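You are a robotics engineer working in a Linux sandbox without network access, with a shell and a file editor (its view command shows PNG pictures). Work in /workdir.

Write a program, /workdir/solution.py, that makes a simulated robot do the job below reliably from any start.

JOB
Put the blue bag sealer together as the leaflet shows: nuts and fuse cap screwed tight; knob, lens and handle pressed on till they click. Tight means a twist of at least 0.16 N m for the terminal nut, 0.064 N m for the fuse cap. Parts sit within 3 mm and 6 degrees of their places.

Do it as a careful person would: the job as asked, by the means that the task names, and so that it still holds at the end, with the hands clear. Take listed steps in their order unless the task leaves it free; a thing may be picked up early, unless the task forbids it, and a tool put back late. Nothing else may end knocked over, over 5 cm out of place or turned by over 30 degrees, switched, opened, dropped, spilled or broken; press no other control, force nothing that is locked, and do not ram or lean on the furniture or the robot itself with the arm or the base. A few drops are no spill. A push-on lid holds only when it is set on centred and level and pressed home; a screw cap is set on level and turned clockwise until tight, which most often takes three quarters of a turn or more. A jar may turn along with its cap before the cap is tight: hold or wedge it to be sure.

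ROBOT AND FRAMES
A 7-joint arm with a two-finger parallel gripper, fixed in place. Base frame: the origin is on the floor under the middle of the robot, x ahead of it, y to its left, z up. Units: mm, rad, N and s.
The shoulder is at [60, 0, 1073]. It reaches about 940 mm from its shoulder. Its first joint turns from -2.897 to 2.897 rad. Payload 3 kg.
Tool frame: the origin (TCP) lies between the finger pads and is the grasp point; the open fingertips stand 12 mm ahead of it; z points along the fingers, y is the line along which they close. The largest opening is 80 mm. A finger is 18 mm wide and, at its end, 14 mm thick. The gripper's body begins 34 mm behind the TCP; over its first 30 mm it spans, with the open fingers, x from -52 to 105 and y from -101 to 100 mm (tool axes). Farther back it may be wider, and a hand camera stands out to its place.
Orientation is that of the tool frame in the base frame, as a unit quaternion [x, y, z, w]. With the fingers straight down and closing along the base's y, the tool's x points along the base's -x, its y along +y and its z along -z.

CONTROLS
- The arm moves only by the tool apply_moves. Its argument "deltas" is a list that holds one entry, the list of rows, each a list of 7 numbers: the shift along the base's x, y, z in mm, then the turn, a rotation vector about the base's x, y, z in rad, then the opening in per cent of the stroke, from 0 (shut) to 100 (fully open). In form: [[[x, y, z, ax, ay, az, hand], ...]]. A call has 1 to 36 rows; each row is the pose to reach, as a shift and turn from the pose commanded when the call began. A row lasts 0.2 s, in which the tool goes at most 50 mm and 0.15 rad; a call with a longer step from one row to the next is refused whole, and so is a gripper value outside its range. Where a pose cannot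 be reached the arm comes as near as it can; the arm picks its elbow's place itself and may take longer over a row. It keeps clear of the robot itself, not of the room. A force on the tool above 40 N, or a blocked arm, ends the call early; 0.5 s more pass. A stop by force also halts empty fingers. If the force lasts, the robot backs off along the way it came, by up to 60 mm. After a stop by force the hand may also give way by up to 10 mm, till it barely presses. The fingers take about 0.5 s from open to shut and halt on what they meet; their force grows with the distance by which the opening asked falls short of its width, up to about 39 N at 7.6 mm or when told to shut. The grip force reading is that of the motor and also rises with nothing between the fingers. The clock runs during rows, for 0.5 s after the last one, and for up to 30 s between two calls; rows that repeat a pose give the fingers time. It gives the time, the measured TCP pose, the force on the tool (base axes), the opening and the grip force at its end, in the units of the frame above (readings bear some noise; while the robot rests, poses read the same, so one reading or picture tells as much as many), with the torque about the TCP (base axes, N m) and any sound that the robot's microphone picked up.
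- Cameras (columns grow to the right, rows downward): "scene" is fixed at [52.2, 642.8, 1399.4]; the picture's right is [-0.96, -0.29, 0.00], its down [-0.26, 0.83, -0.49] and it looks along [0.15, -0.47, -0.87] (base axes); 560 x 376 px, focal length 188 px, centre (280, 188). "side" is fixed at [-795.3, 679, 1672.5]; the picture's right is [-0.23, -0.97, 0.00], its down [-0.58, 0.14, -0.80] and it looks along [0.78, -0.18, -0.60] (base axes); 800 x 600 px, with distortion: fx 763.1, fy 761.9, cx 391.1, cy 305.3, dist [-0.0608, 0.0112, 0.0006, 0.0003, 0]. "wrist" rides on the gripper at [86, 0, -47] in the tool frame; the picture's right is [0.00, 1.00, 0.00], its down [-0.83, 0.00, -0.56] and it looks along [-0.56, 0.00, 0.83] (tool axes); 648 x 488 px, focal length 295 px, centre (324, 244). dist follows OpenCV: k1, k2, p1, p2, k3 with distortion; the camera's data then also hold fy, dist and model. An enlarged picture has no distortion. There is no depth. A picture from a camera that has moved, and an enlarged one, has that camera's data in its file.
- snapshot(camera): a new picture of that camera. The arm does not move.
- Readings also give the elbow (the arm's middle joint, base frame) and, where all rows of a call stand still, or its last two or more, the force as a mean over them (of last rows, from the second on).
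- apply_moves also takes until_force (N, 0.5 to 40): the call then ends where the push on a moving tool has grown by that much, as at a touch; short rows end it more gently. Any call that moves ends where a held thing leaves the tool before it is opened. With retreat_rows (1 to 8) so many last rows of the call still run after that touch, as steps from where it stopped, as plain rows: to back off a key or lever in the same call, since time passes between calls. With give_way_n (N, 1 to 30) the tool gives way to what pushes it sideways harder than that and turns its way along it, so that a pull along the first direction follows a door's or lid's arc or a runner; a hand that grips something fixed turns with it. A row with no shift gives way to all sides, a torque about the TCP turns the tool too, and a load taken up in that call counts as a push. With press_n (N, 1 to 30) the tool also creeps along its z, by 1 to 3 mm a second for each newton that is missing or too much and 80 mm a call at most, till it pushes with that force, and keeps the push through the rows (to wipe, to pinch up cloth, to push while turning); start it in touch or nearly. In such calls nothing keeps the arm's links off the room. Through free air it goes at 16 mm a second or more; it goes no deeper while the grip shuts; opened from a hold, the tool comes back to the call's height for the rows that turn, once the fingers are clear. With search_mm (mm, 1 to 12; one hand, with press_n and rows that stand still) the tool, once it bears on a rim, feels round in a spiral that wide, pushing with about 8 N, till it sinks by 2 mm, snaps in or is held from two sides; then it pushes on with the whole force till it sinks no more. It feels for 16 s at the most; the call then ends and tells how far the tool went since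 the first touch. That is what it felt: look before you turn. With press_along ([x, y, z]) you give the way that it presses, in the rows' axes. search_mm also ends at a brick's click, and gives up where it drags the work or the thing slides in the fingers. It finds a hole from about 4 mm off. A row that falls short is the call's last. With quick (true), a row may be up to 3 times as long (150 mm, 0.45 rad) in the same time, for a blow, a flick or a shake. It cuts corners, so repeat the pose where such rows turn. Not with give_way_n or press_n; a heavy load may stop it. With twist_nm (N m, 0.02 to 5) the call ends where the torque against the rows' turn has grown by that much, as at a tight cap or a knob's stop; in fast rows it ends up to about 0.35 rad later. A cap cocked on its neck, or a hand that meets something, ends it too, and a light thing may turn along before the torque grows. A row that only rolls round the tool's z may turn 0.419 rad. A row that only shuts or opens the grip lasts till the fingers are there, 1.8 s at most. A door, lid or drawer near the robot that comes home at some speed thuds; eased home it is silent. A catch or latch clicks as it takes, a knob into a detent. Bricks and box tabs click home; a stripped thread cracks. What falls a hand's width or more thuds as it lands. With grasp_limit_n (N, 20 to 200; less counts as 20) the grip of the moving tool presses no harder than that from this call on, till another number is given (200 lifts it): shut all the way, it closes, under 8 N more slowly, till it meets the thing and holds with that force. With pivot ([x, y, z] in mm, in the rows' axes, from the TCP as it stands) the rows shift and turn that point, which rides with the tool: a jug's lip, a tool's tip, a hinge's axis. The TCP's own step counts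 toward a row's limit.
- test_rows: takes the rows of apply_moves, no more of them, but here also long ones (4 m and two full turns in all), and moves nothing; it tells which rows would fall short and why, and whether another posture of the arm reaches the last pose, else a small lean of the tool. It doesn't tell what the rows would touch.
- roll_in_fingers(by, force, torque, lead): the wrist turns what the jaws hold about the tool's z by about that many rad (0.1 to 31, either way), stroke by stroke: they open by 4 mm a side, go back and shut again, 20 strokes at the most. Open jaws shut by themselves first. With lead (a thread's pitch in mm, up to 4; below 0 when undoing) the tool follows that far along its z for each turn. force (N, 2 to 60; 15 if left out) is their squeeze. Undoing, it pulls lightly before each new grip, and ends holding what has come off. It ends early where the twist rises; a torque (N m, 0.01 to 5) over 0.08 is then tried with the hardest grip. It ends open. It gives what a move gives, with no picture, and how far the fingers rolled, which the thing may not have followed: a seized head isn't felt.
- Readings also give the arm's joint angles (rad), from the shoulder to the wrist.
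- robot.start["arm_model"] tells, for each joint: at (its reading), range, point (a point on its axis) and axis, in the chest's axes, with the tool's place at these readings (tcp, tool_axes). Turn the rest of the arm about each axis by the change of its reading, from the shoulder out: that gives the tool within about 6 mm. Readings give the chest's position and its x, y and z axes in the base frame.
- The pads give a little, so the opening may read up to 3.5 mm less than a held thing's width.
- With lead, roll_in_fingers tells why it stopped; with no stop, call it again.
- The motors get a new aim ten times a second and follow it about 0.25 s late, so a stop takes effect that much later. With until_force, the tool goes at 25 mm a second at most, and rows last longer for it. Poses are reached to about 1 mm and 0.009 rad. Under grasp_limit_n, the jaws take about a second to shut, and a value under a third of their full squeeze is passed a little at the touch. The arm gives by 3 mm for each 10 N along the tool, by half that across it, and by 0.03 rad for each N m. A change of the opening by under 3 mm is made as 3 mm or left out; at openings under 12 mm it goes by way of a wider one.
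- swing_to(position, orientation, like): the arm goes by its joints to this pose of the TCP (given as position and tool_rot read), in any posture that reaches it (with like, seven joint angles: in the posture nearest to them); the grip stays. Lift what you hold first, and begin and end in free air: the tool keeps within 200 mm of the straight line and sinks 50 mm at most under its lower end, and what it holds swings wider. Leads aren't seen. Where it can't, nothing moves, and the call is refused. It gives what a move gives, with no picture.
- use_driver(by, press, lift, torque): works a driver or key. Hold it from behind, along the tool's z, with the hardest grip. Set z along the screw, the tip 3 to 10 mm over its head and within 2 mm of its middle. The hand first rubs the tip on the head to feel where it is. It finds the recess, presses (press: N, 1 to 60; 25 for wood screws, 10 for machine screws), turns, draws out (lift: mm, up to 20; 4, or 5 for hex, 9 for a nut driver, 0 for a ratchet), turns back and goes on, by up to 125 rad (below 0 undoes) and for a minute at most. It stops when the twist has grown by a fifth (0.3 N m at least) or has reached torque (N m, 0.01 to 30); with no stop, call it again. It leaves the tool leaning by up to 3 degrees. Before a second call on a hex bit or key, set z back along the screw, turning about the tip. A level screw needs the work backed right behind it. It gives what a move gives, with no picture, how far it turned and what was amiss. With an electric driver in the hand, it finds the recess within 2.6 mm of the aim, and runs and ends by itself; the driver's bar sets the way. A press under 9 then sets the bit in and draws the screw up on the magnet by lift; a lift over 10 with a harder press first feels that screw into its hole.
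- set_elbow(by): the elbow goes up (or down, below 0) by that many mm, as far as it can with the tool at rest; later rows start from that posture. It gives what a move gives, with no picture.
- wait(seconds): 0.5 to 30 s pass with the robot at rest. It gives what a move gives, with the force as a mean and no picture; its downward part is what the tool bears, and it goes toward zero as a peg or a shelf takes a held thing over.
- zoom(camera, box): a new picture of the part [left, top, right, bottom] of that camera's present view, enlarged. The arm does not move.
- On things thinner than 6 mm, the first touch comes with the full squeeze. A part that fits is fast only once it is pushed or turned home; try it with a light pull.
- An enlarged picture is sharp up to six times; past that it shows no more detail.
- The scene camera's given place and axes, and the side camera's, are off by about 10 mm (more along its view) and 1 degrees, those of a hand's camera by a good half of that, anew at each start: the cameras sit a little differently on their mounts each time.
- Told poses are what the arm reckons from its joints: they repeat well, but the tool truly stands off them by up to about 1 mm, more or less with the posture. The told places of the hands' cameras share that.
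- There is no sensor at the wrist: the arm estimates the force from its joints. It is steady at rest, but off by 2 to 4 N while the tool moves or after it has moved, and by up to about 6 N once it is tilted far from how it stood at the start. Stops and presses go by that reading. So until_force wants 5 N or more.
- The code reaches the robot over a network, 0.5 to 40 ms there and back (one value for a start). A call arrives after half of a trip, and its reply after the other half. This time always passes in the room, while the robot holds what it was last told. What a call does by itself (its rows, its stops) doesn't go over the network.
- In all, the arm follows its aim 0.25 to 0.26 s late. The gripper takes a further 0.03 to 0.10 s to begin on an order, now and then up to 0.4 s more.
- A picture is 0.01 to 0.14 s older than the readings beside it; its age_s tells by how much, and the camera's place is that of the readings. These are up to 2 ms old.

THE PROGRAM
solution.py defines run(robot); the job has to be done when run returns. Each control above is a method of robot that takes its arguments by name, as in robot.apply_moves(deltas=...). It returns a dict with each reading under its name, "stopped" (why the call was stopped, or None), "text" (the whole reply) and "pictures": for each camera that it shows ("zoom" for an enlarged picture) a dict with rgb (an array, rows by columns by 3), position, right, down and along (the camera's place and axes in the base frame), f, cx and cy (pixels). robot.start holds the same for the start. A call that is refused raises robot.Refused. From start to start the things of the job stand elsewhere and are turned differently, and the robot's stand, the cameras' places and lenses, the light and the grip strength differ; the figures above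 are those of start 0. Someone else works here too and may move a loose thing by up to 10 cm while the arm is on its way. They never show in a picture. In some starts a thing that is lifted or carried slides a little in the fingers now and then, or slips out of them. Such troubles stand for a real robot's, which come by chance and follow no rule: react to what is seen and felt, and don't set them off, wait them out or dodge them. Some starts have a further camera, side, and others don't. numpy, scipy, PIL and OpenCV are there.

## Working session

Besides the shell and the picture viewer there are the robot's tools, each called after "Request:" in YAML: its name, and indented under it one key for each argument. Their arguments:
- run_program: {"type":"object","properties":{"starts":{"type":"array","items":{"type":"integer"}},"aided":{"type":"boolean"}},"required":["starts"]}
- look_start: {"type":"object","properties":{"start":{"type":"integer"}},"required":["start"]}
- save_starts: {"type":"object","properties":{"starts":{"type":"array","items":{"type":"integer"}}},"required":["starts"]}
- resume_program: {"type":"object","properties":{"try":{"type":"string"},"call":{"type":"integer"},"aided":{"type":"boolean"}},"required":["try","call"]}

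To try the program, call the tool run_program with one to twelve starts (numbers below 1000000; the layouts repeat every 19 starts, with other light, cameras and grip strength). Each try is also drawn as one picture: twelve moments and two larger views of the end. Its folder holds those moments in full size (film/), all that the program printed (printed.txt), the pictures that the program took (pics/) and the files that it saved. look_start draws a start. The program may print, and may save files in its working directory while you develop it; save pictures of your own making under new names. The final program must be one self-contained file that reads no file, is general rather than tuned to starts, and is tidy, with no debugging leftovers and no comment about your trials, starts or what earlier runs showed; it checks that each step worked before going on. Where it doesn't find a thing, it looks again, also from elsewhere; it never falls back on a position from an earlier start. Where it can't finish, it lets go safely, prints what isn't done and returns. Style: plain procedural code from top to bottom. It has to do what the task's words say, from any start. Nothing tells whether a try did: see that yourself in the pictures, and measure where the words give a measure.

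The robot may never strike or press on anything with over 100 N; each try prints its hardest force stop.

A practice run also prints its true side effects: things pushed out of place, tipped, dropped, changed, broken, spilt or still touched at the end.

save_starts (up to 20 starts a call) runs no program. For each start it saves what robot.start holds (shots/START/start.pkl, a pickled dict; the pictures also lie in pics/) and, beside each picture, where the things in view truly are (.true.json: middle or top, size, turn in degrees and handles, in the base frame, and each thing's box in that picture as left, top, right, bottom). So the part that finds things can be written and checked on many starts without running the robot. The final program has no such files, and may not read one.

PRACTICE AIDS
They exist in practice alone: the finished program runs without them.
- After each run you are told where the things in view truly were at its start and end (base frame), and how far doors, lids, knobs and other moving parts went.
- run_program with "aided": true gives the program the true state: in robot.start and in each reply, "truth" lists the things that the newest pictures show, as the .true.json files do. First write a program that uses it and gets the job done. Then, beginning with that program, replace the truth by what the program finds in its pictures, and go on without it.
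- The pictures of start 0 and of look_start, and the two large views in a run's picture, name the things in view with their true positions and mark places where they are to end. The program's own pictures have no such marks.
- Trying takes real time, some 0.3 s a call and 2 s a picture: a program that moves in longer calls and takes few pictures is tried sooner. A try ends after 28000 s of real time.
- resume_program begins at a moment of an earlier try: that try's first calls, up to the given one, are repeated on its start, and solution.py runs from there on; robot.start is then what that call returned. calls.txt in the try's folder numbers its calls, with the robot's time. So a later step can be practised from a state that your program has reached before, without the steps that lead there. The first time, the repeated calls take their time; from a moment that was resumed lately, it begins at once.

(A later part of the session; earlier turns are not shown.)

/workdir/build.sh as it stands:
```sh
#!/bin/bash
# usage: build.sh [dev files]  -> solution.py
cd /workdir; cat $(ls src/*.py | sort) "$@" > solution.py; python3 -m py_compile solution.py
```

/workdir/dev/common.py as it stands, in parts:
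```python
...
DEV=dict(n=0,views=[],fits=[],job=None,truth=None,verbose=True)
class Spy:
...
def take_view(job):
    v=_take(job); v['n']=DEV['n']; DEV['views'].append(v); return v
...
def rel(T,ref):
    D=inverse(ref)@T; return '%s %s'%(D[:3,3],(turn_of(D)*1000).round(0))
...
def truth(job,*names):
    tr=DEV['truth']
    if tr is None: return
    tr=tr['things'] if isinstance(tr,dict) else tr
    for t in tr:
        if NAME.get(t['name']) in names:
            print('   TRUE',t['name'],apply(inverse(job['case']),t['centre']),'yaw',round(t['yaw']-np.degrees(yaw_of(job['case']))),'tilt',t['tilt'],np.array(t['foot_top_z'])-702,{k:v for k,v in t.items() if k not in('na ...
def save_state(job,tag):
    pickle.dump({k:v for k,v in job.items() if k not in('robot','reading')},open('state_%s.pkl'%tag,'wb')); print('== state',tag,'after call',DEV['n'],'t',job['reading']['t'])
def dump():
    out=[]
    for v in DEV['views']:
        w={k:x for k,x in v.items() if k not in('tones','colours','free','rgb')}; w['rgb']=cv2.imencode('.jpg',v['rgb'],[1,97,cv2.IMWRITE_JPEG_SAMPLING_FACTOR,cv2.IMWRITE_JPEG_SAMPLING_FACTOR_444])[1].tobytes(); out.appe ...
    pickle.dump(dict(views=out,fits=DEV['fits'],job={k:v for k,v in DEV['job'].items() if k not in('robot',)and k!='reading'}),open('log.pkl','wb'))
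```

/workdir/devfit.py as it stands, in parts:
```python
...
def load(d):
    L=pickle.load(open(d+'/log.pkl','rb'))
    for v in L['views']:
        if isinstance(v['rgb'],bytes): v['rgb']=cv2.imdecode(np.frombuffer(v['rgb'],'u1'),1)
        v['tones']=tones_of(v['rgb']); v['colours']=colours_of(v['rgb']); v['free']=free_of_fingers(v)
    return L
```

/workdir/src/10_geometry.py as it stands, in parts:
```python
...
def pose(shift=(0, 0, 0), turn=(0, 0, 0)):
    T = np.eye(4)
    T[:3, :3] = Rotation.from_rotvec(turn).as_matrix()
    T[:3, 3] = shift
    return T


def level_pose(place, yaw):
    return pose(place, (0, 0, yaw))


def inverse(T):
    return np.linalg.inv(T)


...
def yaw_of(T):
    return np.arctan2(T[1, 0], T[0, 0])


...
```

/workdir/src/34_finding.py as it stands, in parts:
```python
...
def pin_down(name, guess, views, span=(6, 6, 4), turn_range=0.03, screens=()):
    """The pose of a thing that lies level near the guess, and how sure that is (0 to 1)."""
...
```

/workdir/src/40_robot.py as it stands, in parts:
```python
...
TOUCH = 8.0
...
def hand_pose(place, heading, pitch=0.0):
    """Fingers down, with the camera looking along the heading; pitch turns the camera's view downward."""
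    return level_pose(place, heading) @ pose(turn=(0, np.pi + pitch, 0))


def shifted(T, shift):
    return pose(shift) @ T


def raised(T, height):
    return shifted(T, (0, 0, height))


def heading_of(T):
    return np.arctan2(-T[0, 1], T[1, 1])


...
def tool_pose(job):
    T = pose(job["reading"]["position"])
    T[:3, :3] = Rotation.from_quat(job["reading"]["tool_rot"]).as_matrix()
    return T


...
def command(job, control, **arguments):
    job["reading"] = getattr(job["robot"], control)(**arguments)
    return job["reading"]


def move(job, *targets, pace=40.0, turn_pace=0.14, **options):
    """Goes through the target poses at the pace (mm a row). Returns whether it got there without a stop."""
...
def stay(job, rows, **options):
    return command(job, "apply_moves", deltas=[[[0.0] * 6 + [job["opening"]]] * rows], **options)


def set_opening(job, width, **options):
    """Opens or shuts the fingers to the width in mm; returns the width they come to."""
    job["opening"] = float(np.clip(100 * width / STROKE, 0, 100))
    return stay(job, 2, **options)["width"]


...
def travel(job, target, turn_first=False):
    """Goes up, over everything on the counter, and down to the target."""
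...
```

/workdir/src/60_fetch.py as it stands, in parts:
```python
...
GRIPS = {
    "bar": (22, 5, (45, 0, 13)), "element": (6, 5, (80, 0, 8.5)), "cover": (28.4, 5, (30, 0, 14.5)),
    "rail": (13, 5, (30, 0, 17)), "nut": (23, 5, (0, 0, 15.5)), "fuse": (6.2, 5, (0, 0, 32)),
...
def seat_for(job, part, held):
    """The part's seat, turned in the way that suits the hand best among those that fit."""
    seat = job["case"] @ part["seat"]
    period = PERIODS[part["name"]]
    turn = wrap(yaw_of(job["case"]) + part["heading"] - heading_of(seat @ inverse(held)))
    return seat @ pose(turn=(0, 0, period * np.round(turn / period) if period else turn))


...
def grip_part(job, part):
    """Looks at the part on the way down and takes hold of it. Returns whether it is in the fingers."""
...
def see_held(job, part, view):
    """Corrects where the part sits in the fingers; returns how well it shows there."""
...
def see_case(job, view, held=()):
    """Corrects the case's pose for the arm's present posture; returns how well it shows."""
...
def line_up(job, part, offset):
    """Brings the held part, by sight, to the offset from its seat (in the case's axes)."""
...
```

View /workdir/runs/006_start0/film.png

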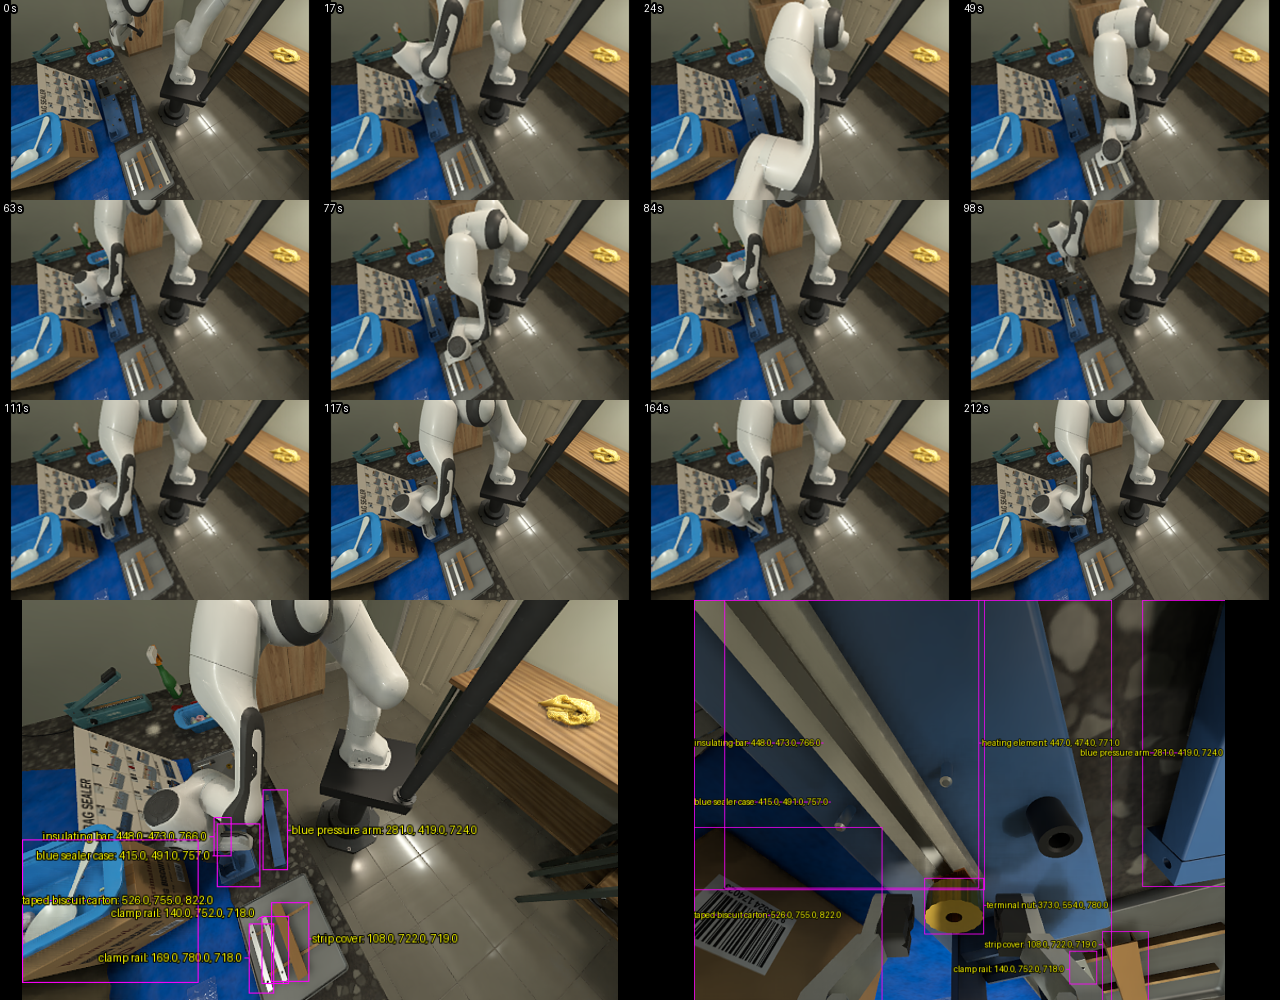

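```bash
cd /workdir
cat >> dev/common.py <<'E'
def resume(robot,path):
    robot=Spy(robot); job=pickle.load(open('/workdir/runs/'+path,'rb')); job.update(robot=robot,reading=robot.start); DEV['job']=job; return job
E
cat > dev/exp2.py <<'E'
def run(robot):
    job=resume(robot,'006_start0/state_2b.pkl')
    try:
        for k in range(4):
            r=command(job,'roll_in_fingers',by=20,force=20,torque=0.22,lead=1.0); print(r['text'],{k:v for k,v in r.items() if k not in('text','truth')}); take_view(job); truth(job,'nut')
            if r['stopped'] or r['fingers rolled']<19: break
        DEV['all']=1
        for tw in (0.1,0.2,0.3,0.5,0.8):
            move(job,level_pose(tool_pose(job)[:3,3],0)@pose(turn=(0,0,.5))@level_pose(-tool_pose(job)[:3,3],0)@tool_pose(job)) if tw==.1 else None
            set_opening(job,0)
            move(job,tool_pose(job)@pose(turn=(0,0,.5)),turn_pace=.02,twist_nm=tw); print(heading_of(tool_pose(job)),job['reading']['finger_force']); stay(job,3);take_view(job); truth(job,'nut')
            set_opening(job,31)
    finally: dump()
E
./build.sh dev/common.py dev/exp2.py; sed -n 84,92p runs/006_start0/calls.txt
```

```text
84 116.5 s apply_moves
85 116.5 s snapshot
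86 116.5 s snapshot
87 116.6 s snapshot
88 164.1 s roll_in_fingers
89 164.1 s snapshot
90 212.1 s roll_in_fingers
91 212.1 s snapshot
```

Request:
resume_program:
  try: "006_start0"
  call: 87
  aided: true

```text
start 0: the program ran to its end; ended at 281 s after 36 calls; force stops 0; side effects: none; picture: runs/007_start0/film.png
truly, at the start (base frame, mm): blue sealer case middle [415.0, 491.0, 757.0], turned -47.0 degrees; insulating bar middle [45.0, 660.0, 718.0], turned -46.0 degrees; heating element middle [75.0, 689.0, 715.0], turned -46.0 degrees; clamp rail middle [139.0, 750.0, 718.0], turned -46.0 degrees; clamp rail middle [168.0, 778.0, 718.0], turned -46.0 degrees; strip cover middle [107.0, 720.0, 719.0], turned -46.0 degrees; ceramic fuse middle [584.0, 143.0, 722.0], turned -45.0 degrees; blue pressure arm middle [281.0, 419.0, 724.0], turned -58.0 degrees; hinge pin middle [672.0, 231.0, 720.0], turned -45.0 degrees; terminal nut middle [575.0, 211.0, 712.0], turned 85.0 degrees; terminal nut middle [544.0, 160.0, 712.0], turned -108.0 degrees; fuse cap middle [672.0, 279.0, 719.0], turned -53.0 degrees; timer knob middle [489.0, 176.0, 715.0], turned -154.0 degrees; lamp lens middle [502.0, 239.0, 713.0], turned 150.0 degrees; arm handle middle [605.0, 308.0, 716.0], turned -45.0 degrees; knob tray middle [591.0, 235.0, 712.0], turned -45.0 degrees
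truly, at the end (base frame, mm): blue sealer case middle [415.0, 491.0, 757.0], turned -47.0 degrees; insulating bar middle [448.0, 474.0, 766.0], turned -47.0 degrees; heating element middle [447.0, 474.0, 771.0], turned -47.0 degrees; clamp rail middle [140.0, 752.0, 718.0], turned -46.0 degrees; clamp rail middle [169.0, 780.0, 718.0], turned -46.0 degrees; strip cover middle [108.0, 722.0, 719.0], turned -46.0 degrees; ceramic fuse middle [584.0, 143.0, 722.0], turned -45.0 degrees; blue pressure arm middle [281.0, 419.0, 724.0], turned -58.0 degrees; hinge pin middle [672.0, 231.0, 720.0], turned -45.0 degrees; terminal nut middle [575.0, 211.0, 712.0], turned 85.0 degrees; terminal nut middle [373.0, 555.0, 782.0], turned -94.0 degrees; fuse cap middle [672.0, 279.0, 719.0], turned -53.0 degrees; timer knob middle [489.0, 176.0, 715.0], turned -154.0 degrees; lamp lens middle [502.0, 239.0, 713.0], turned 150.0 degrees; arm handle middle [605.0, 308.0, 716.0], turned -45.0 degrees; taped biscuit carton middle [526.0, 755.0, 822.0], turned -43.0 degrees
, 0.4, 1.3] M [0.19, 0.04, 0.09] w 31.4 | 
  #14 apply {} [-74.86  11.97  89.53] F [-0.3, 0.6, 1.3] M [0.17, 0.04, 0.09] w 21.1 | 
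  #15 apply {'twist_nm': 0.3} [-75.    11.97  89.53] F [-0.4, -1.2, -0.3] M [0.24, 0.03, 0.03] w 21.1 | 
-1.274213555001111 38.5
  #16 apply {} [-75.    11.97  89.53] F [-0.3, -1.1, 0.0] M [0.24, 0.06, 0.03] w 21.1 | 
   TRUE terminal nut [314.35 -72.55  10.02] yaw 132 tilt 0 [ 4. 17.] {}
   TRUE terminal nut [-75.5   11.88  79.23] yaw 10 tilt 0 [72. 85.] {}
  #18 apply {} [-75.    11.97  89.63] F [-0.2, -0.9, -0.2] M [0.22, 0.07, 0.02] w 31.4 | 
  #19 apply {} [-75.    11.97  89.53] F [-0.2, -1.0, 0.1] M [0.22, 0.07, 0.03] w 21.1 | 
  #20 apply {'twist_nm': 0.5} [-74.93  11.9   89.63] F [-2.4, 0.6, -0.8] M [0.05, -0.22, -0.01] w 21.1 | 
  #21 apply {'twist_nm': 0.5} [-74.93  11.9   89.73] F [-2.2, -0.5, 0.4] M [0.45, -0.41, -0.1] w 21.1 | 
  #22 apply {'twist_nm': 0.5} [-74.86  11.83  89.83] F [0.0, 0.0, 1.6] M [0.3, 0.01, 0.05] w 21.1 | 
  #23 apply {'twist_nm': 0.5} [-74.86  11.83  89.83] F [-0.4, -4.0, 3.3] M [0.36, -0.16, 0.21] w 21.1 | 
  #24 apply {'twist_nm': 0.5} [-74.79  11.9   89.93] F [-1.3, -4.0, 3.4] M [0.45, -0.27, 0.0] w 21.1 | 
  #25 apply {'twist_nm': 0.5} [-74.86  11.97  89.93] F [0.5, -5.4, 4.6] M [0.4, -0.09, 0.0] w 21.1 | 
  #26 apply {'twist_nm': 0.5} [-74.86  11.97  89.93] F [-1.8, -2.9, 6.1] M [0.23, -0.08, 0.18] w 21.1 | 
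  #27 apply {'twist_nm': 0.5} [-74.86  11.97  89.93] F [-1.0, -5.0, 6.6] M [0.15, -0.13, 0.08] w 21.1 | 
  #28 apply {'twist_nm': 0.5} [-74.86  11.97  89.83] F [-1.7, -4.0, 7.7] M [0.16, -0.24, 0.08] w 21.1 | 
-1.7733864046919117 39.7
  #29 apply {} [-74.86  11.97  89.83] F [-1.7, -3.9, 7.2] M [0.17, -0.17, 0.06] w 21.1 | 
   TRUE terminal nut [314.35 -72.55  10.02] yaw 132 tilt 0 [ 4. 17.] {}
   TRUE terminal nut [-75.5   11.88  80.23] yaw -19 tilt 0 [73. 86.] {}
  #31 apply {} [-74.86  11.97  89.83] F [-0.8, 0.9, -0.7] M [0.25, -0.2, 0.09] w 31.4 | 
  #32 apply {} [-74.86  11.97  89.93] F [-0.8, 0.9, -0.9] M [0.24, -0.19, 0.08] w 21.1 | 
  #33 apply {'twist_nm': 0.8} [-74.86  11.97  89.83] F [-3.4, -4.3, 6.9] M [0.08, -0.29, 0.24] w 21.1 | 
-2.2724713810411554 39.2
  #34 apply {} [-74.86  11.97  89.83] F [-3.3, -4.1, 6.6] M [0.07, -0.27, 0.24] w 21.1 | 
   TRUE terminal nut [314.35 -72.55  10.02] yaw 132 tilt 0 [ 4. 17.] {}
   TRUE terminal nut [-75.5   11.88  80.23] yaw -47 tilt 0 [73. 86.] {}
  #36 apply {} [-74.86  11.97  89.83] F [-1.8, 1.4, 0.0] M [0.07, -0.32, 0.23] w 31.4 |
```

```bash
cd /workdir && head -48 runs/007_start0/printed.txt | grep -v 314.35 | cut -c1-420
```

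```text
  #1 roll_ {'by': 20, 'force': 20, 'torque': 0.22, 'lead': 1.0} [-74.86  11.97  89.53] F [-1.7, -0.2, 0.2] M [0.26, -0.31, 0.12] w 34.6 | fingers rolled: 17.628 strokes: 7
t: 176.1
position: [373.5, 554.6, 791.3]
tool_rot: [0.554, 0.832, -0.003, -0.003]
wrist_force: [-1.7, -0.2, 0.2]
mean force: [-1.62, -0.21, 0.05]
ft_torque: [0.26, -0.31, 0.12]
width: 34.6
finger_force: 0.1
joint angles: [1.264, 0.696, -0.215, 1.848, 0.243, 0.627, 2.075]
elbow: [157.0, 247.1, 1263.9]
chest position: [-0.0, -0.1, 1073.2]
chest axes: [[1.0, 0.0, 0.0], [0.0, 1.0, 0.0], [0.0, 0.0, 1.0]]
fingers rolled: 17.628
strokes: 7 {'stopped': None, 't': 176.1, 'position': [373.5, 554.6, 791.3], 'tool_rot': [0.554, 0.832, -0.003, -0.003], 'wrist_force': [-1.7, -0.2, 0.2], 'mean force': [-1.62, -0.21, 0.05], 'ft_torque': [0.26, -0.31, 0.12], 'width': 34.6, 'finger_force': 0.1, 'joint angles': [1.264, 0.696, -0.215, 1.848, 0.243, 0.627, 2.075], 'elbow': [157.0, 247.1, 1263.9], 'chest position': [-0.0, -0.1, 1073.2], 'chest axes': [[1.0
   TRUE terminal nut [-75.5   11.88  79.23] yaw 16 tilt 0 [72. 85.] {}
  #3 apply {} [-74.93  11.9   89.63] F [-0.7, -1.0, 0.2] M [0.3, -0.12, 0.13] w 21.1 | 
  #4 apply {} [-74.93  11.9   89.63] F [-0.6, -1.0, 0.1] M [0.3, -0.1, 0.15] w 21.1 | 
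  #5 apply {'twist_nm': 0.1} [-74.86  11.97  89.53] F [0.0, 0.6, 1.0] M [0.11, 0.04, 0.25] w 21.1 | stopped in row 13: the torque grew by the amount asked; the commanded pose is now the measured one
-0.8933055976077715 38.9
  #6 apply {} [-74.86  11.97  89.53] F [-0.1, 0.7, 1.0] M [0.1, 0.05, 0.25] w 21.1 | 
   TRUE terminal nut [-75.5   11.88  79.23] yaw 32 tilt 0 [72. 85.] {}
  #8 apply {} [-74.93  11.9   89.53] F [-0.1, 0.7, 1.0] M [0.1, 0.03, 0.27] w 31.4 | 
  #9 apply {} [-74.93  11.9   89.53] F [0.1, 0.8, 1.0] M [0.09, 0.05, 0.27] w 21.1 | 
  #10 apply {'twist_nm': 0.2} [-74.93  11.9   89.53] F [-0.6, 0.7, 1.3] M [0.17, 0.02, 0.1] w 21.1 | stopped in row 7: the torque grew by the amount asked; the commanded pose is now the measured one
-0.775118106126665 39.0
  #11 apply {} [-74.93  11.9   89.53] F [-0.7, 0.5, 1.3] M [0.19, 0.02, 0.1] w 21.1 | 
   TRUE terminal nut [-75.5   11.88  79.23] yaw 39 tilt 0 [72. 85.] {}
  #13 apply {} [-74.93  11.9   89.53] F [-0.4, 0.4, 1.3] M [0.19, 0.04, 0.09] w 31.4 | 
  #14 apply {} [-74.86  11.97  89.53] F [-0.3, 0.6, 1.3] M [0.17, 0.04, 0.09] w 21.1 | 
  #15 apply {'twist_nm': 0.3} [-75.    11.97  89.53] F [-0.4, -1.2, -0.3] M [0.24, 0.03, 0.03] w 21.1 | 
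-1.274213555001111 38.5
  #16 apply {} [-75.    11.97  89.53] F [-0.3, -1.1, 0.0] M [0.24, 0.06, 0.03] w 21.1 | 
   TRUE terminal nut [-75.5   11.88  79.23] yaw 10 tilt 0 [72. 85.] {}
  #18 apply {} [-75.    11.97  89.63] F [-0.2, -0.9, -0.2] M [0.22, 0.07, 0.02] w 31.4 | 
  #19 apply {} [-75.    11.97  89.53] F [-0.2, -1.0, 0.1] M [0.22, 0.07, 0.03] w 21.1 | 
  #20 apply {'twist_nm': 0.5} [-74.93  11.9   89.63] F [-2.4, 0.6, -0.8] M [0.05, -0.22, -0.01] w 21.1 | 
  #21 apply {'twist_nm': 0.5} [-74.93  11.9   89.73] F [-2.2, -0.5, 0.4] M [0.45, -0.41, -0.1] w 21.1 | 
  #22 apply {'twist_nm': 0.5} [-74.86  11.83  89.83] F [0.0, 0.0, 1.6] M [0.3, 0.01, 0.05] w 21.1 | 
  #23 apply {'twist_nm': 0.5} [-74.86  11.83  89.83] F [-0.4, -4.0, 3.3] M [0.36, -0.16, 0.21] w 21.1 | 
  #24 apply {'twist_nm': 0.5} [-74.79  11.9   89.93] F [-1.3, -4.0, 3.4] M [0.45, -0.27, 0.0] w 21.1 | 
  #25 apply {'twist_nm': 0.5} [-74.86  11.97  89.93] F [0.5, -5.4, 4.6] M [0.4, -0.09, 0.0] w 21.1 | 
  #26 apply {'twist_nm': 0.5} [-74.86  11.97  89.93] F [-1.8, -2.9, 6.1] M [0.23, -0.08, 0.18] w 21.1 | 
  #27 apply {'twist_nm': 0.5} [-74.86  11.97  89.93] F [-1.0, -5.0, 6.6] M [0.15, -0.13, 0.08] w 21.1 | 
```

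```bash
cd /workdir && cat > dev/exp2.py <<'E'
def run(robot):
    job=resume(robot,'006_start0/state_2b.pkl'); 
    def tn():
        take_view(job); t=[t for t in DEV['truth'] if t['name']=='terminal nut' and t['centre'][2]>760][0]; print('    nut',t['yaw'],t['foot_top_z'][0]-702,'heading %.1f'%np.degrees(heading_of(tool_pose(job))),'j7',job['reading']['joint angles'][6],job['reading']['finger_force'])
    try:
        for k in range(4):
            r=command(job,'roll_in_fingers',by=20,force=20,torque=0.22,lead=1.0); tn()
            if r['stopped'] or len(r['text'].split('\n'))>14: break
        DEV['all']=1; job['opening']=31/.8
        move(job,hand_pose(tool_pose(job)[:3,3],yaw_of(job['case'])+2.8));tn()
        for tw in (0.2,0.3,0.4,0.5,0.7,1.0):
            set_opening(job,0)
            move(job,tool_pose(job)@pose(turn=(0,0,.4)),turn_pace=.03,twist_nm=tw); tn()
            set_opening(job,31)
    finally: dump()
E
./build.sh dev/common.py dev/exp2.py
```

```text
(no output)
```

Request:
resume_program:
  try: "006_start0"
  call: 91
  aided: true

```text
start 0: the program ran to its end; ended at 312 s after 28 calls; force stops 0; side effects: none; picture: runs/008_start0/film.png
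truly, at the start (base frame, mm): blue sealer case middle [415.0, 491.0, 757.0], turned -47.0 degrees; insulating bar middle [45.0, 660.0, 718.0], turned -46.0 degrees; heating element middle [75.0, 689.0, 715.0], turned -46.0 degrees; clamp rail middle [139.0, 750.0, 718.0], turned -46.0 degrees; clamp rail middle [168.0, 778.0, 718.0], turned -46.0 degrees; strip cover middle [107.0, 720.0, 719.0], turned -46.0 degrees; ceramic fuse middle [584.0, 143.0, 722.0], turned -45.0 degrees; blue pressure arm middle [281.0, 419.0, 724.0], turned -58.0 degrees; hinge pin middle [672.0, 231.0, 720.0], turned -45.0 degrees; terminal nut middle [575.0, 211.0, 712.0], turned 85.0 degrees; terminal nut middle [544.0, 160.0, 712.0], turned -108.0 degrees; fuse cap middle [672.0, 279.0, 719.0], turned -53.0 degrees; timer knob middle [489.0, 176.0, 715.0], turned -154.0 degrees; lamp lens middle [502.0, 239.0, 713.0], turned 150.0 degrees; arm handle middle [605.0, 308.0, 716.0], turned -45.0 degrees; knob tray middle [591.0, 235.0, 712.0], turned -45.0 degrees
truly, at the end (base frame, mm): blue sealer case middle [415.0, 492.0, 757.0], turned -47.0 degrees; insulating bar middle [448.0, 474.0, 766.0], turned -47.0 degrees; heating element middle [447.0, 474.0, 771.0], turned -47.0 degrees; clamp rail middle [140.0, 752.0, 718.0], turned -46.0 degrees; clamp rail middle [169.0, 780.0, 718.0], turned -46.0 degrees; strip cover middle [108.0, 722.0, 719.0], turned -46.0 degrees; ceramic fuse middle [584.0, 143.0, 722.0], turned -45.0 degrees; blue pressure arm middle [281.0, 419.0, 724.0], turned -58.0 degrees; hinge pin middle [672.0, 231.0, 720.0], turned -45.0 degrees; terminal nut middle [575.0, 211.0, 712.0], turned 85.0 degrees; terminal nut middle [373.0, 555.0, 778.0],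 turned -122.0 degrees; fuse cap middle [672.0, 279.0, 719.0], turned -53.0 degrees; timer knob middle [489.0, 176.0, 715.0], turned -154.0 degrees; lamp lens middle [502.0, 239.0, 713.0], turned 150.0 degrees; arm handle middle [605.0, 308.0, 716.0], turned -45.0 degrees; taped biscuit carton middle [526.0, 755.0, 822.0], turned -43.0 degrees
he wrist rose to the torque asked for
    nut -105.0 69.0 heading 90.5 j7 -0.337 0.1
  #3 apply {} [-74.64  11.63  88.83] F [-1.4, 0.6, 0.3] M [0.09, -0.27, 0.15] w 30.7 | 
    nut -105.0 69.0 heading 113.1 j7 -0.693 0.1
  #5 apply {} [-74.64  11.63  88.83] F [-1.6, 0.1, 0.5] M [0.23, -0.39, 0.12] w 21.1 | 
  #6 apply {'twist_nm': 0.2} [-74.85  11.69  88.83] F [-0.9, 0.0, 0.9] M [0.26, -0.37, 0.0] w 20.8 | stopped in row 4: the torque grew by the amount asked; the commanded pose is now the measured one
    nut -107.0 69.0 heading 108.1 j7 -0.618 38.8
  #8 apply {} [-74.85  11.69  88.93] F [-0.7, 0.0, 1.1] M [0.21, -0.43, 0.09] w 31.0 | 
  #9 apply {} [-74.85  11.69  88.93] F [-0.9, -1.4, 2.1] M [0.22, -0.42, 0.09] w 20.8 | 
  #10 apply {'twist_nm': 0.3} [-74.78  11.62  88.93] F [-1.6, -0.3, 0.8] M [0.39, -0.43, 0.1] w 20.8 | stopped in row 3: the torque grew by the amount asked; the commanded pose is now the measured one
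    nut -109.0 69.0 heading 105.5 j7 -0.579 39.5
  #12 apply {} [-74.78  11.62  88.93] F [-1.1, -0.1, 0.6] M [0.42, -0.35, 0.11] w 31.0 | 
  #13 apply {} [-74.78  11.62  88.93] F [-1.4, -1.3, 1.3] M [0.45, -0.36, 0.12] w 20.8 | 
  #14 apply {'twist_nm': 0.4} [-75.07  11.75  88.93] F [-0.8, -0.3, 0.2] M [0.19, -0.42, 0.28] w 21.1 | stopped in row 10: the torque grew by the amount asked; the commanded pose is now the measured one
    nut -119.0 69.0 heading 92.4 j7 -0.377 38.9
  #16 apply {} [-75.07  11.75  88.93] F [-0.5, -0.1, 0.1] M [0.21, -0.29, 0.06] w 31.0 | 
  #17 apply {} [-75.07  11.75  88.93] F [-0.6, -0.3, 0.1] M [0.18, -0.46, 0.19] w 21.1 | 
  #18 apply {'twist_nm': 0.5} [-75.07  11.75  88.93] F [0.1, -1.9, -0.2] M [0.66, 0.03, -0.08] w 21.4 | 
    nut -120.0 69.0 heading 69.4 j7 -0.028 39.6
  #20 apply {} [-75.07  11.75  88.93] F [-0.2, -1.7, 0.0] M [0.62, -0.05, -0.12] w 31.4 | 
  #21 apply {} [-75.14  11.82  88.93] F [-0.5, -1.7, -0.1] M [0.56, -0.15, -0.05] w 21.4 | 
  #22 apply {'twist_nm': 0.7} [-75.13  11.68  88.83] F [0.0, -0.3, 0.7] M [0.35, -0.12, 0.41] w 21.4 | 
    nut -122.0 69.0 heading 46.9 j7 0.312 39.1
  #24 apply {} [-75.13  11.68  88.93] F [-0.2, -0.3, 0.9] M [0.34, -0.14, 0.21] w 31.7 | 
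  #25 apply {} [-75.13  11.68  88.93] F [-0.4, -0.5, 1.0] M [0.47, -0.09, 0.2] w 21.4 | 
  #26 apply {'twist_nm': 1.0} [-75.21  11.75  88.93] F [-1.8, 0.0, 0.7] M [0.27, -0.33, 0.2] w 21.1 | 
    nut -122.0 69.0 heading 23.7 j7 0.665 39.4
  #28 apply {} [-75.21  11.75  88.93] F [-1.8, 0.5, 0.7] M [0.16, -0.36, 0.26] w 31.0 |
```

```bash
cd /workdir && cat runs/008_start0/printed.txt | cut -c1-420
```

```text
  #1 roll_ {'by': 20, 'force': 20, 'torque': 0.22, 'lead': 1.0} [-74.77  11.48  88.83] F [-1.5, 1.0, 0.4] M [-0.02, -0.21, 0.01] w 33.7 | fingers rolled: 13.526 strokes: 8 stopped: the twist at the wrist rose to the torque asked for
    nut -105.0 69.0 heading 90.5 j7 -0.337 0.1
  #3 apply {} [-74.64  11.63  88.83] F [-1.4, 0.6, 0.3] M [0.09, -0.27, 0.15] w 30.7 | 
    nut -105.0 69.0 heading 113.1 j7 -0.693 0.1
  #5 apply {} [-74.64  11.63  88.83] F [-1.6, 0.1, 0.5] M [0.23, -0.39, 0.12] w 21.1 | 
  #6 apply {'twist_nm': 0.2} [-74.85  11.69  88.83] F [-0.9, 0.0, 0.9] M [0.26, -0.37, 0.0] w 20.8 | stopped in row 4: the torque grew by the amount asked; the commanded pose is now the measured one
    nut -107.0 69.0 heading 108.1 j7 -0.618 38.8
  #8 apply {} [-74.85  11.69  88.93] F [-0.7, 0.0, 1.1] M [0.21, -0.43, 0.09] w 31.0 | 
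  #9 apply {} [-74.85  11.69  88.93] F [-0.9, -1.4, 2.1] M [0.22, -0.42, 0.09] w 20.8 | 
  #10 apply {'twist_nm': 0.3} [-74.78  11.62  88.93] F [-1.6, -0.3, 0.8] M [0.39, -0.43, 0.1] w 20.8 | stopped in row 3: the torque grew by the amount asked; the commanded pose is now the measured one
    nut -109.0 69.0 heading 105.5 j7 -0.579 39.5
  #12 apply {} [-74.78  11.62  88.93] F [-1.1, -0.1, 0.6] M [0.42, -0.35, 0.11] w 31.0 | 
  #13 apply {} [-74.78  11.62  88.93] F [-1.4, -1.3, 1.3] M [0.45, -0.36, 0.12] w 20.8 | 
  #14 apply {'twist_nm': 0.4} [-75.07  11.75  88.93] F [-0.8, -0.3, 0.2] M [0.19, -0.42, 0.28] w 21.1 | stopped in row 10: the torque grew by the amount asked; the commanded pose is now the measured one
    nut -119.0 69.0 heading 92.4 j7 -0.377 38.9
  #16 apply {} [-75.07  11.75  88.93] F [-0.5, -0.1, 0.1] M [0.21, -0.29, 0.06] w 31.0 | 
  #17 apply {} [-75.07  11.75  88.93] F [-0.6, -0.3, 0.1] M [0.18, -0.46, 0.19] w 21.1 | 
  #18 apply {'twist_nm': 0.5} [-75.07  11.75  88.93] F [0.1, -1.9, -0.2] M [0.66, 0.03, -0.08] w 21.4 | 
    nut -120.0 69.0 heading 69.4 j7 -0.028 39.6
  #20 apply {} [-75.07  11.75  88.93] F [-0.2, -1.7, 0.0] M [0.62, -0.05, -0.12] w 31.4 | 
  #21 apply {} [-75.14  11.82  88.93] F [-0.5, -1.7, -0.1] M [0.56, -0.15, -0.05] w 21.4 | 
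  #22 apply {'twist_nm': 0.7} [-75.13  11.68  88.83] F [0.0, -0.3, 0.7] M [0.35, -0.12, 0.41] w 21.4 | 
    nut -122.0 69.0 heading 46.9 j7 0.312 39.1
  #24 apply {} [-75.13  11.68  88.93] F [-0.2, -0.3, 0.9] M [0.34, -0.14, 0.21] w 31.7 | 
  #25 apply {} [-75.13  11.68  88.93] F [-0.4, -0.5, 1.0] M [0.47, -0.09, 0.2] w 21.4 | 
  #26 apply {'twist_nm': 1.0} [-75.21  11.75  88.93] F [-1.8, 0.0, 0.7] M [0.27, -0.33, 0.2] w 21.1 | 
    nut -122.0 69.0 heading 23.7 j7 0.665 39.4
  #28 apply {} [-75.21  11.75  88.93] F [-1.8, 0.5, 0.7] M [0.16, -0.36, 0.26] w 31.0 | 
```

```bash
cd /workdir
cat > dev/exp2.py <<'E'
def run(robot):
    job=resume(robot,'006_start0/state_2b.pkl'); job['opening']=31/.8
    def tn(tag):
        take_view(job); t=[t for t in DEV['truth'] if t['name']=='terminal nut' and t['centre'][2]>760][0]; r=job['reading']; print(tag,'nut',t['yaw'],'heading %.1f'%np.degrees(heading_of(tool_pose(job))),'grip',r['finger_force'],r['width'],'Mz',r['ft_torque'][2],'F',r['wrist_force'],r['position'][2])
    P=tool_pose(job)[:3,3]; H=lambda h:hand_pose(P,yaw_of(job['case'])+h)
    try:
        move(job,H(1.5)); set_opening(job,0); move(job,H(2.6)); tn('undone'); set_opening(job,31)
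        for w in (20.5,19,18,17,15.5,0):
            move(job,H(2.8)); set_opening(job,w); tn('  shut'); move(job,H(1.2),turn_pace=.1); tn('turned'); set_opening(job,31); tn('  open')
        for lim in (20,200):
            move(job,raised(H(1.5),3)); set_opening(job,0,grasp_limit_n=lim); stay(job,4)
            for k in range(5):
                command(job,'apply_moves',deltas=[[[0,0,-1.2,0,0,0,0],[0,0,-2.4,0,0,0,0]]],until_force=38); r=job['reading'];print(lim,r['finger_force'],r['position'][2],r['wrist_force'],r['stopped'])
                if r['stopped']: break
            set_opening(job,31)
    finally: dump()
E
./build.sh dev/common.py dev/exp2.py; tail -1 runs/008_start0/calls.txt
```

```text
119 311.9 s apply_moves
```

Request:
resume_program:
  try: "008_start0"
  call: 119
  aided: true

```text
start 0: the program ran to its end; ended at 393 s after 65 calls; force stops 0; side effects: sealer wire is still touched; picture: runs/009_start0/film.png
truly, at the start (base frame, mm): blue sealer case middle [415.0, 491.0, 757.0], turned -47.0 degrees; insulating bar middle [45.0, 660.0, 718.0], turned -46.0 degrees; heating element middle [75.0, 689.0, 715.0], turned -46.0 degrees; clamp rail middle [139.0, 750.0, 718.0], turned -46.0 degrees; clamp rail middle [168.0, 778.0, 718.0], turned -46.0 degrees; strip cover middle [107.0, 720.0, 719.0], turned -46.0 degrees; ceramic fuse middle [584.0, 143.0, 722.0], turned -45.0 degrees; blue pressure arm middle [281.0, 419.0, 724.0], turned -58.0 degrees; hinge pin middle [672.0, 231.0, 720.0], turned -45.0 degrees; terminal nut middle [575.0, 211.0, 712.0], turned 85.0 degrees; terminal nut middle [544.0, 160.0, 712.0], turned -108.0 degrees; fuse cap middle [672.0, 279.0, 719.0], turned -53.0 degrees;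 timer knob middle [489.0, 176.0, 715.0], turned -154.0 degrees; lamp lens middle [502.0, 239.0, 713.0], turned 150.0 degrees; arm handle middle [605.0, 308.0, 716.0], turned -45.0 degrees; knob tray middle [591.0, 235.0, 712.0], turned -45.0 degrees
truly, at the end (base frame, mm): blue sealer case middle [415.0, 491.0, 757.0], turned -47.0 degrees; insulating bar middle [448.0, 474.0, 766.0], turned -47.0 degrees; heating element middle [447.0, 474.0, 771.0], turned -47.0 degrees; clamp rail middle [140.0, 752.0, 718.0], turned -46.0 degrees; clamp rail middle [169.0, 780.0, 718.0], turned -46.0 degrees; strip cover middle [108.0, 722.0, 719.0], turned -46.0 degrees; ceramic fuse middle [584.0, 143.0, 722.0], turned -45.0 degrees; blue pressure arm middle [281.0, 419.0, 724.0], turned -58.0 degrees; hinge pin middle [672.0, 231.0, 720.0], turned -45.0 degrees; terminal nut middle [575.0, 211.0, 712.0], turned 85.0 degrees; terminal nut middle [372.0, 554.0, 778.0], turned -120.0 degrees; fuse cap middle [672.0, 279.0, 719.0], turned -53.0 degrees; timer knob middle [489.0, 176.0, 715.0], turned -154.0 degrees; lamp lens middle [502.0, 239.0, 713.0], turned 150.0 degrees; arm handle middle [605.0, 308.0, 716.0], turned -45.0 degrees; taped biscuit carton middle [526.0, 755.0, 822.0], turned -43.0 degrees
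 F [-1.0, 0.9, -1.3] 790.7
  open nut -104.0 heading 21.5 grip 0.1 31.0 Mz 0.12 F [-1.2, 0.7, -1.3] 790.6
  shut nut -104.0 heading 112.8 grip 19.1 21.4 Mz -0.01 F [-0.1, 0.7, 2.2] 791.9
turned nut -109.0 heading 21.6 grip 24.7 21.8 Mz 0.27 F [-1.6, -0.2, 0.4] 791.1
  open nut -109.0 heading 21.6 grip 0.0 31.0 Mz 0.19 F [-1.6, -0.2, 0.3] 791.1
  shut nut -109.0 heading 113.0 grip 30.1 21.4 Mz 0.17 F [-1.3, -0.2, -0.3] 790.8
turned nut -115.0 heading 21.9 grip 31.3 21.4 Mz 0.17 F [-0.7, 1.6, 0.8] 790.8
  open nut -115.0 heading 21.4 grip 0.2 31.4 Mz -0.11 F [-0.9, 0.5, 1.3] 790.5
  shut nut -115.0 heading 113.1 grip 39.0 21.4 Mz 0.04 F [-3.3, -3.4, 1.3] 791.1
turned nut -121.0 heading 21.6 grip 38.8 21.1 Mz 0.37 F [-0.8, -1.6, -0.4] 791.3
  open nut -121.0 heading 21.6 grip 0.0 31.0 Mz 0.2 F [-0.3, -0.4, -0.8] 791.3
  #49 apply {'grasp_limit_n': 20} [-75.2   11.6   92.63] F [0.0, -0.8, 0.4] M [0.21, -0.33, 0.06] w 21.8 | 
  #51 apply {'until_force': 38} [-75.2   11.6   92.63] F [-1.3, -3.6, 6.6] M [0.23, -0.27, 0.01] w 21.8 | 
20 17.0 794.4 [-1.3, -3.6, 6.6] None
  #52 apply {'until_force': 38} [-75.28  11.95  91.63] F [-1.5, -4.1, 9.0] M [0.28, -0.28, 0.05] w 21.8 | 
20 17.3 793.4 [-1.5, -4.1, 9.0] None
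  #53 apply {'until_force': 38} [-75.09  12.46  89.63] F [-0.2, -4.4, 10.1] M [0.38, -0.2, 0.06] w 22.1 | 
20 17.8 791.4 [-0.2, -4.4, 10.1] None
  #54 apply {'until_force': 38} [-75.16  12.38  88.63] F [-1.1, -5.1, 12.7] M [0.37, -0.25, 0.07] w 22.1 | 
20 18.3 790.4 [-1.1, -5.1, 12.7] None
  #55 apply {'until_force': 38} [-75.16  12.38  88.53] F [-2.2, -7.1, 16.9] M [0.35, -0.24, 0.07] w 22.1 | 
20 17.6 790.3 [-2.2, -7.1, 16.9] None
  #58 apply {'grasp_limit_n': 200} [-75.37  10.54  84.43] F [-0.4, -0.5, 1.7] M [0.49, 0.06, 0.08] w 22.1 | 
  #60 apply {'until_force': 38} [-75.37  10.54  84.43] F [-1.6, -2.5, 5.4] M [0.49, -0.03, 0.0] w 22.1 | 
200 39.0 786.2 [-1.6, -2.5, 5.4] None
  #61 apply {'until_force': 38} [-75.37  10.54  84.43] F [-3.2, -4.6, 11.4] M [0.39, -0.09, 0.1] w 22.1 | 
200 39.0 786.2 [-3.2, -4.6, 11.4] None
  #62 apply {'until_force': 38} [-75.37  10.54  84.43] F [-4.0, -7.2, 16.0] M [0.35, -0.03, 0.08] w 22.1 | 
200 38.9 786.2 [-4.0, -7.2, 16.0] None
  #63 apply {'until_force': 38} [-75.31  10.75  83.73] F [-4.6, -8.1, 19.2] M [0.35, -0.05, 0.06] w 22.1 | 
200 39.2 785.5 [-4.6, -8.1, 19.2] None
  #64 apply {'until_force': 38} [-75.19  11.18  82.73] F [-4.0, -8.4, 21.2] M [0.26, -0.21, 0.13] w 22.1 | 
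200 38.7 784.5 [-4.0, -8.4, 21.2] None
```

```bash
cd /workdir && head -14 runs/009_start0/printed.txt | cut -c1-200
```

```text
undone nut -81.0 heading 101.8 grip 39.2 21.1 Mz 0.01 F [-1.5, -0.2, 1.0] 791.1
  shut nut -81.0 heading 112.8 grip 9.4 22.4 Mz -0.04 F [1.2, -0.6, 0.7] 790.4
turned nut -94.0 heading 21.3 grip 8.0 22.1 Mz 0.02 F [-0.2, -0.8, 1.8] 790.8
  open nut -94.0 heading 21.3 grip 0.1 31.0 Mz 0.08 F [-0.6, -0.7, 1.7] 790.8
  shut nut -94.0 heading 113.3 grip 15.4 21.8 Mz 0.0 F [-2.3, 0.6, -0.6] 791.8
turned nut -101.0 heading 21.3 grip 16.2 22.1 Mz -0.01 F [-1.6, -0.8, 2.1] 791.1
  open nut -101.0 heading 21.3 grip 0.0 31.0 Mz -0.01 F [-1.6, -0.9, 2.1] 791.1
  shut nut -101.0 heading 113.3 grip 15.2 21.4 Mz -0.07 F [-0.3, 0.8, 1.7] 790.5
turned nut -104.0 heading 21.5 grip 18.2 22.1 Mz 0.1 F [-1.0, 0.9, -1.3] 790.7
  open nut -104.0 heading 21.5 grip 0.1 31.0 Mz 0.12 F [-1.2, 0.7, -1.3] 790.6
  shut nut -104.0 heading 112.8 grip 19.1 21.4 Mz -0.01 F [-0.1, 0.7, 2.2] 791.9
turned nut -109.0 heading 21.6 grip 24.7 21.8 Mz 0.27 F [-1.6, -0.2, 0.4] 791.1
  open nut -109.0 heading 21.6 grip 0.0 31.0 Mz 0.19 F [-1.6, -0.2, 0.3] 791.1
  shut nut -109.0 heading 113.0 grip 30.1 21.4 Mz 0.17 F [-1.3, -0.2, -0.3] 790.8
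```

```bash
cd /workdir
./py - <<'E'
s=open('src/60_fetch.py').read()
s=s.replace('"bar": (22, 5, (45, 0, 13))','"bar": (22, 5, (45, 0, 15))')
open('src/60_fetch.py','w').write(s)
s=open('dev/common.py').read()
s+='''
_move=move
def move(job,*T,**k):
    ok=_move(job,*T,**k)
    if sys._getframe(1).f_code.co_name=='line_up': print('     corr err',rel(tool_pose(job),T[-1]))
    return ok
'''
open('dev/common.py','w').write(s)
E
cat > dev/exp3.py <<'E'
def fetch_and_bring(job,part,off):
    print('##',part['label'])
    ok=grip_part(job,part); print('  gripped',ok,job['reading']['width'])
    move(job,raised(tool_pose(job),25),pace=8)
    hand=shifted(seat_for(job,part,job['held']),job['case'][:3,:3]@off)@inverse(job['held'])
    travel(job,raised(hand,10)); line_up(job,part,off); truth(job,part['name'])
def release(job,part):
    set_opening(job,job['reading']['width']+8); move(job,raised(tool_pose(job),45),pace=10); job['opening']=100.;stay(job,3)
    v=take_view(job); see_case(job,v); seat=job['case']@part['seat']
    T,q=pin_down(part['name'],seat,[v],(0,0,14),0); print('  result %.2f'%q,rel(T,seat)); part['pose']=T;part['done']=True; truth(job,part['name'])
def run(robot):
    job=resume(robot,'006_start0/state_2b.pkl'); job['opening']=31/.8; P=job['parts']
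    P[2]['pose']=job['case']@P[2]['seat'];P[2]['done']=True
    def tn(tag,name):
        take_view(job); t=[t for t in DEV['truth'] if t['name']==name][0]; r=job['reading']; print(tag,t['yaw'],t['foot_top_z'][0]-702,'heading %.1f'%np.degrees(heading_of(tool_pose(job))),'grip',r['finger_force'],r['width'],'Mz',r['ft_torque'][2])
    try:
        for part,h,rel_h in ((P[4],14,0),(P[5],16,5.5),(P[6],16,5.5)):
            fetch_and_bring(job,part,(0,0,h))
            move(job,raised(tool_pose(job),rel_h-h),pace=3,until_force=TOUCH)
            v=take_view(job); see_held(job,part,v); print(rel(v['tool']@job['held'],job['case']@part['seat']))
            release(job,part)
        save_state(job,'7')
        part=P[7]; fetch_and_bring(job,part,(0,0,22))
        move(job,raised(tool_pose(job),-22.5),pace=2,until_force=6); take_view(job); truth(job,'fuse'); release(job,part)
        save_state(job,'8')
        part=P[8]; fetch_and_bring(job,part,(0,0,38))
        move(job,raised(tool_pose(job),-38),pace=2,until_force=6); tn('cap','fuse cap');truth(job,'cap','fuse')
        save_state(job,'8b')
        for k in range(3):
            r=command(job,'roll_in_fingers',by=10,force=15,torque=0.1,lead=1.5); tn('cap','fuse cap')
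            if r['stopped']: break
        release(job,part); save_state(job,'9')
        for part in P[9:11]:
            fetch_and_bring(job,part,(0,0,15))
            move(job,raised(tool_pose(job),-16),pace=2,until_force=6); take_view(job); truth(job,part['name'])
            for f in (10,15,20,25,30):
                r=stay(job,5,press_n=f); take_view(job); truth(job,part['name'])
                if 'click' in r['text']: break
            release(job,part)
        save_state(job,'11')
    finally: dump()
E
./build.sh dev/common.py dev/exp3.py
```

```text
(no output)
```

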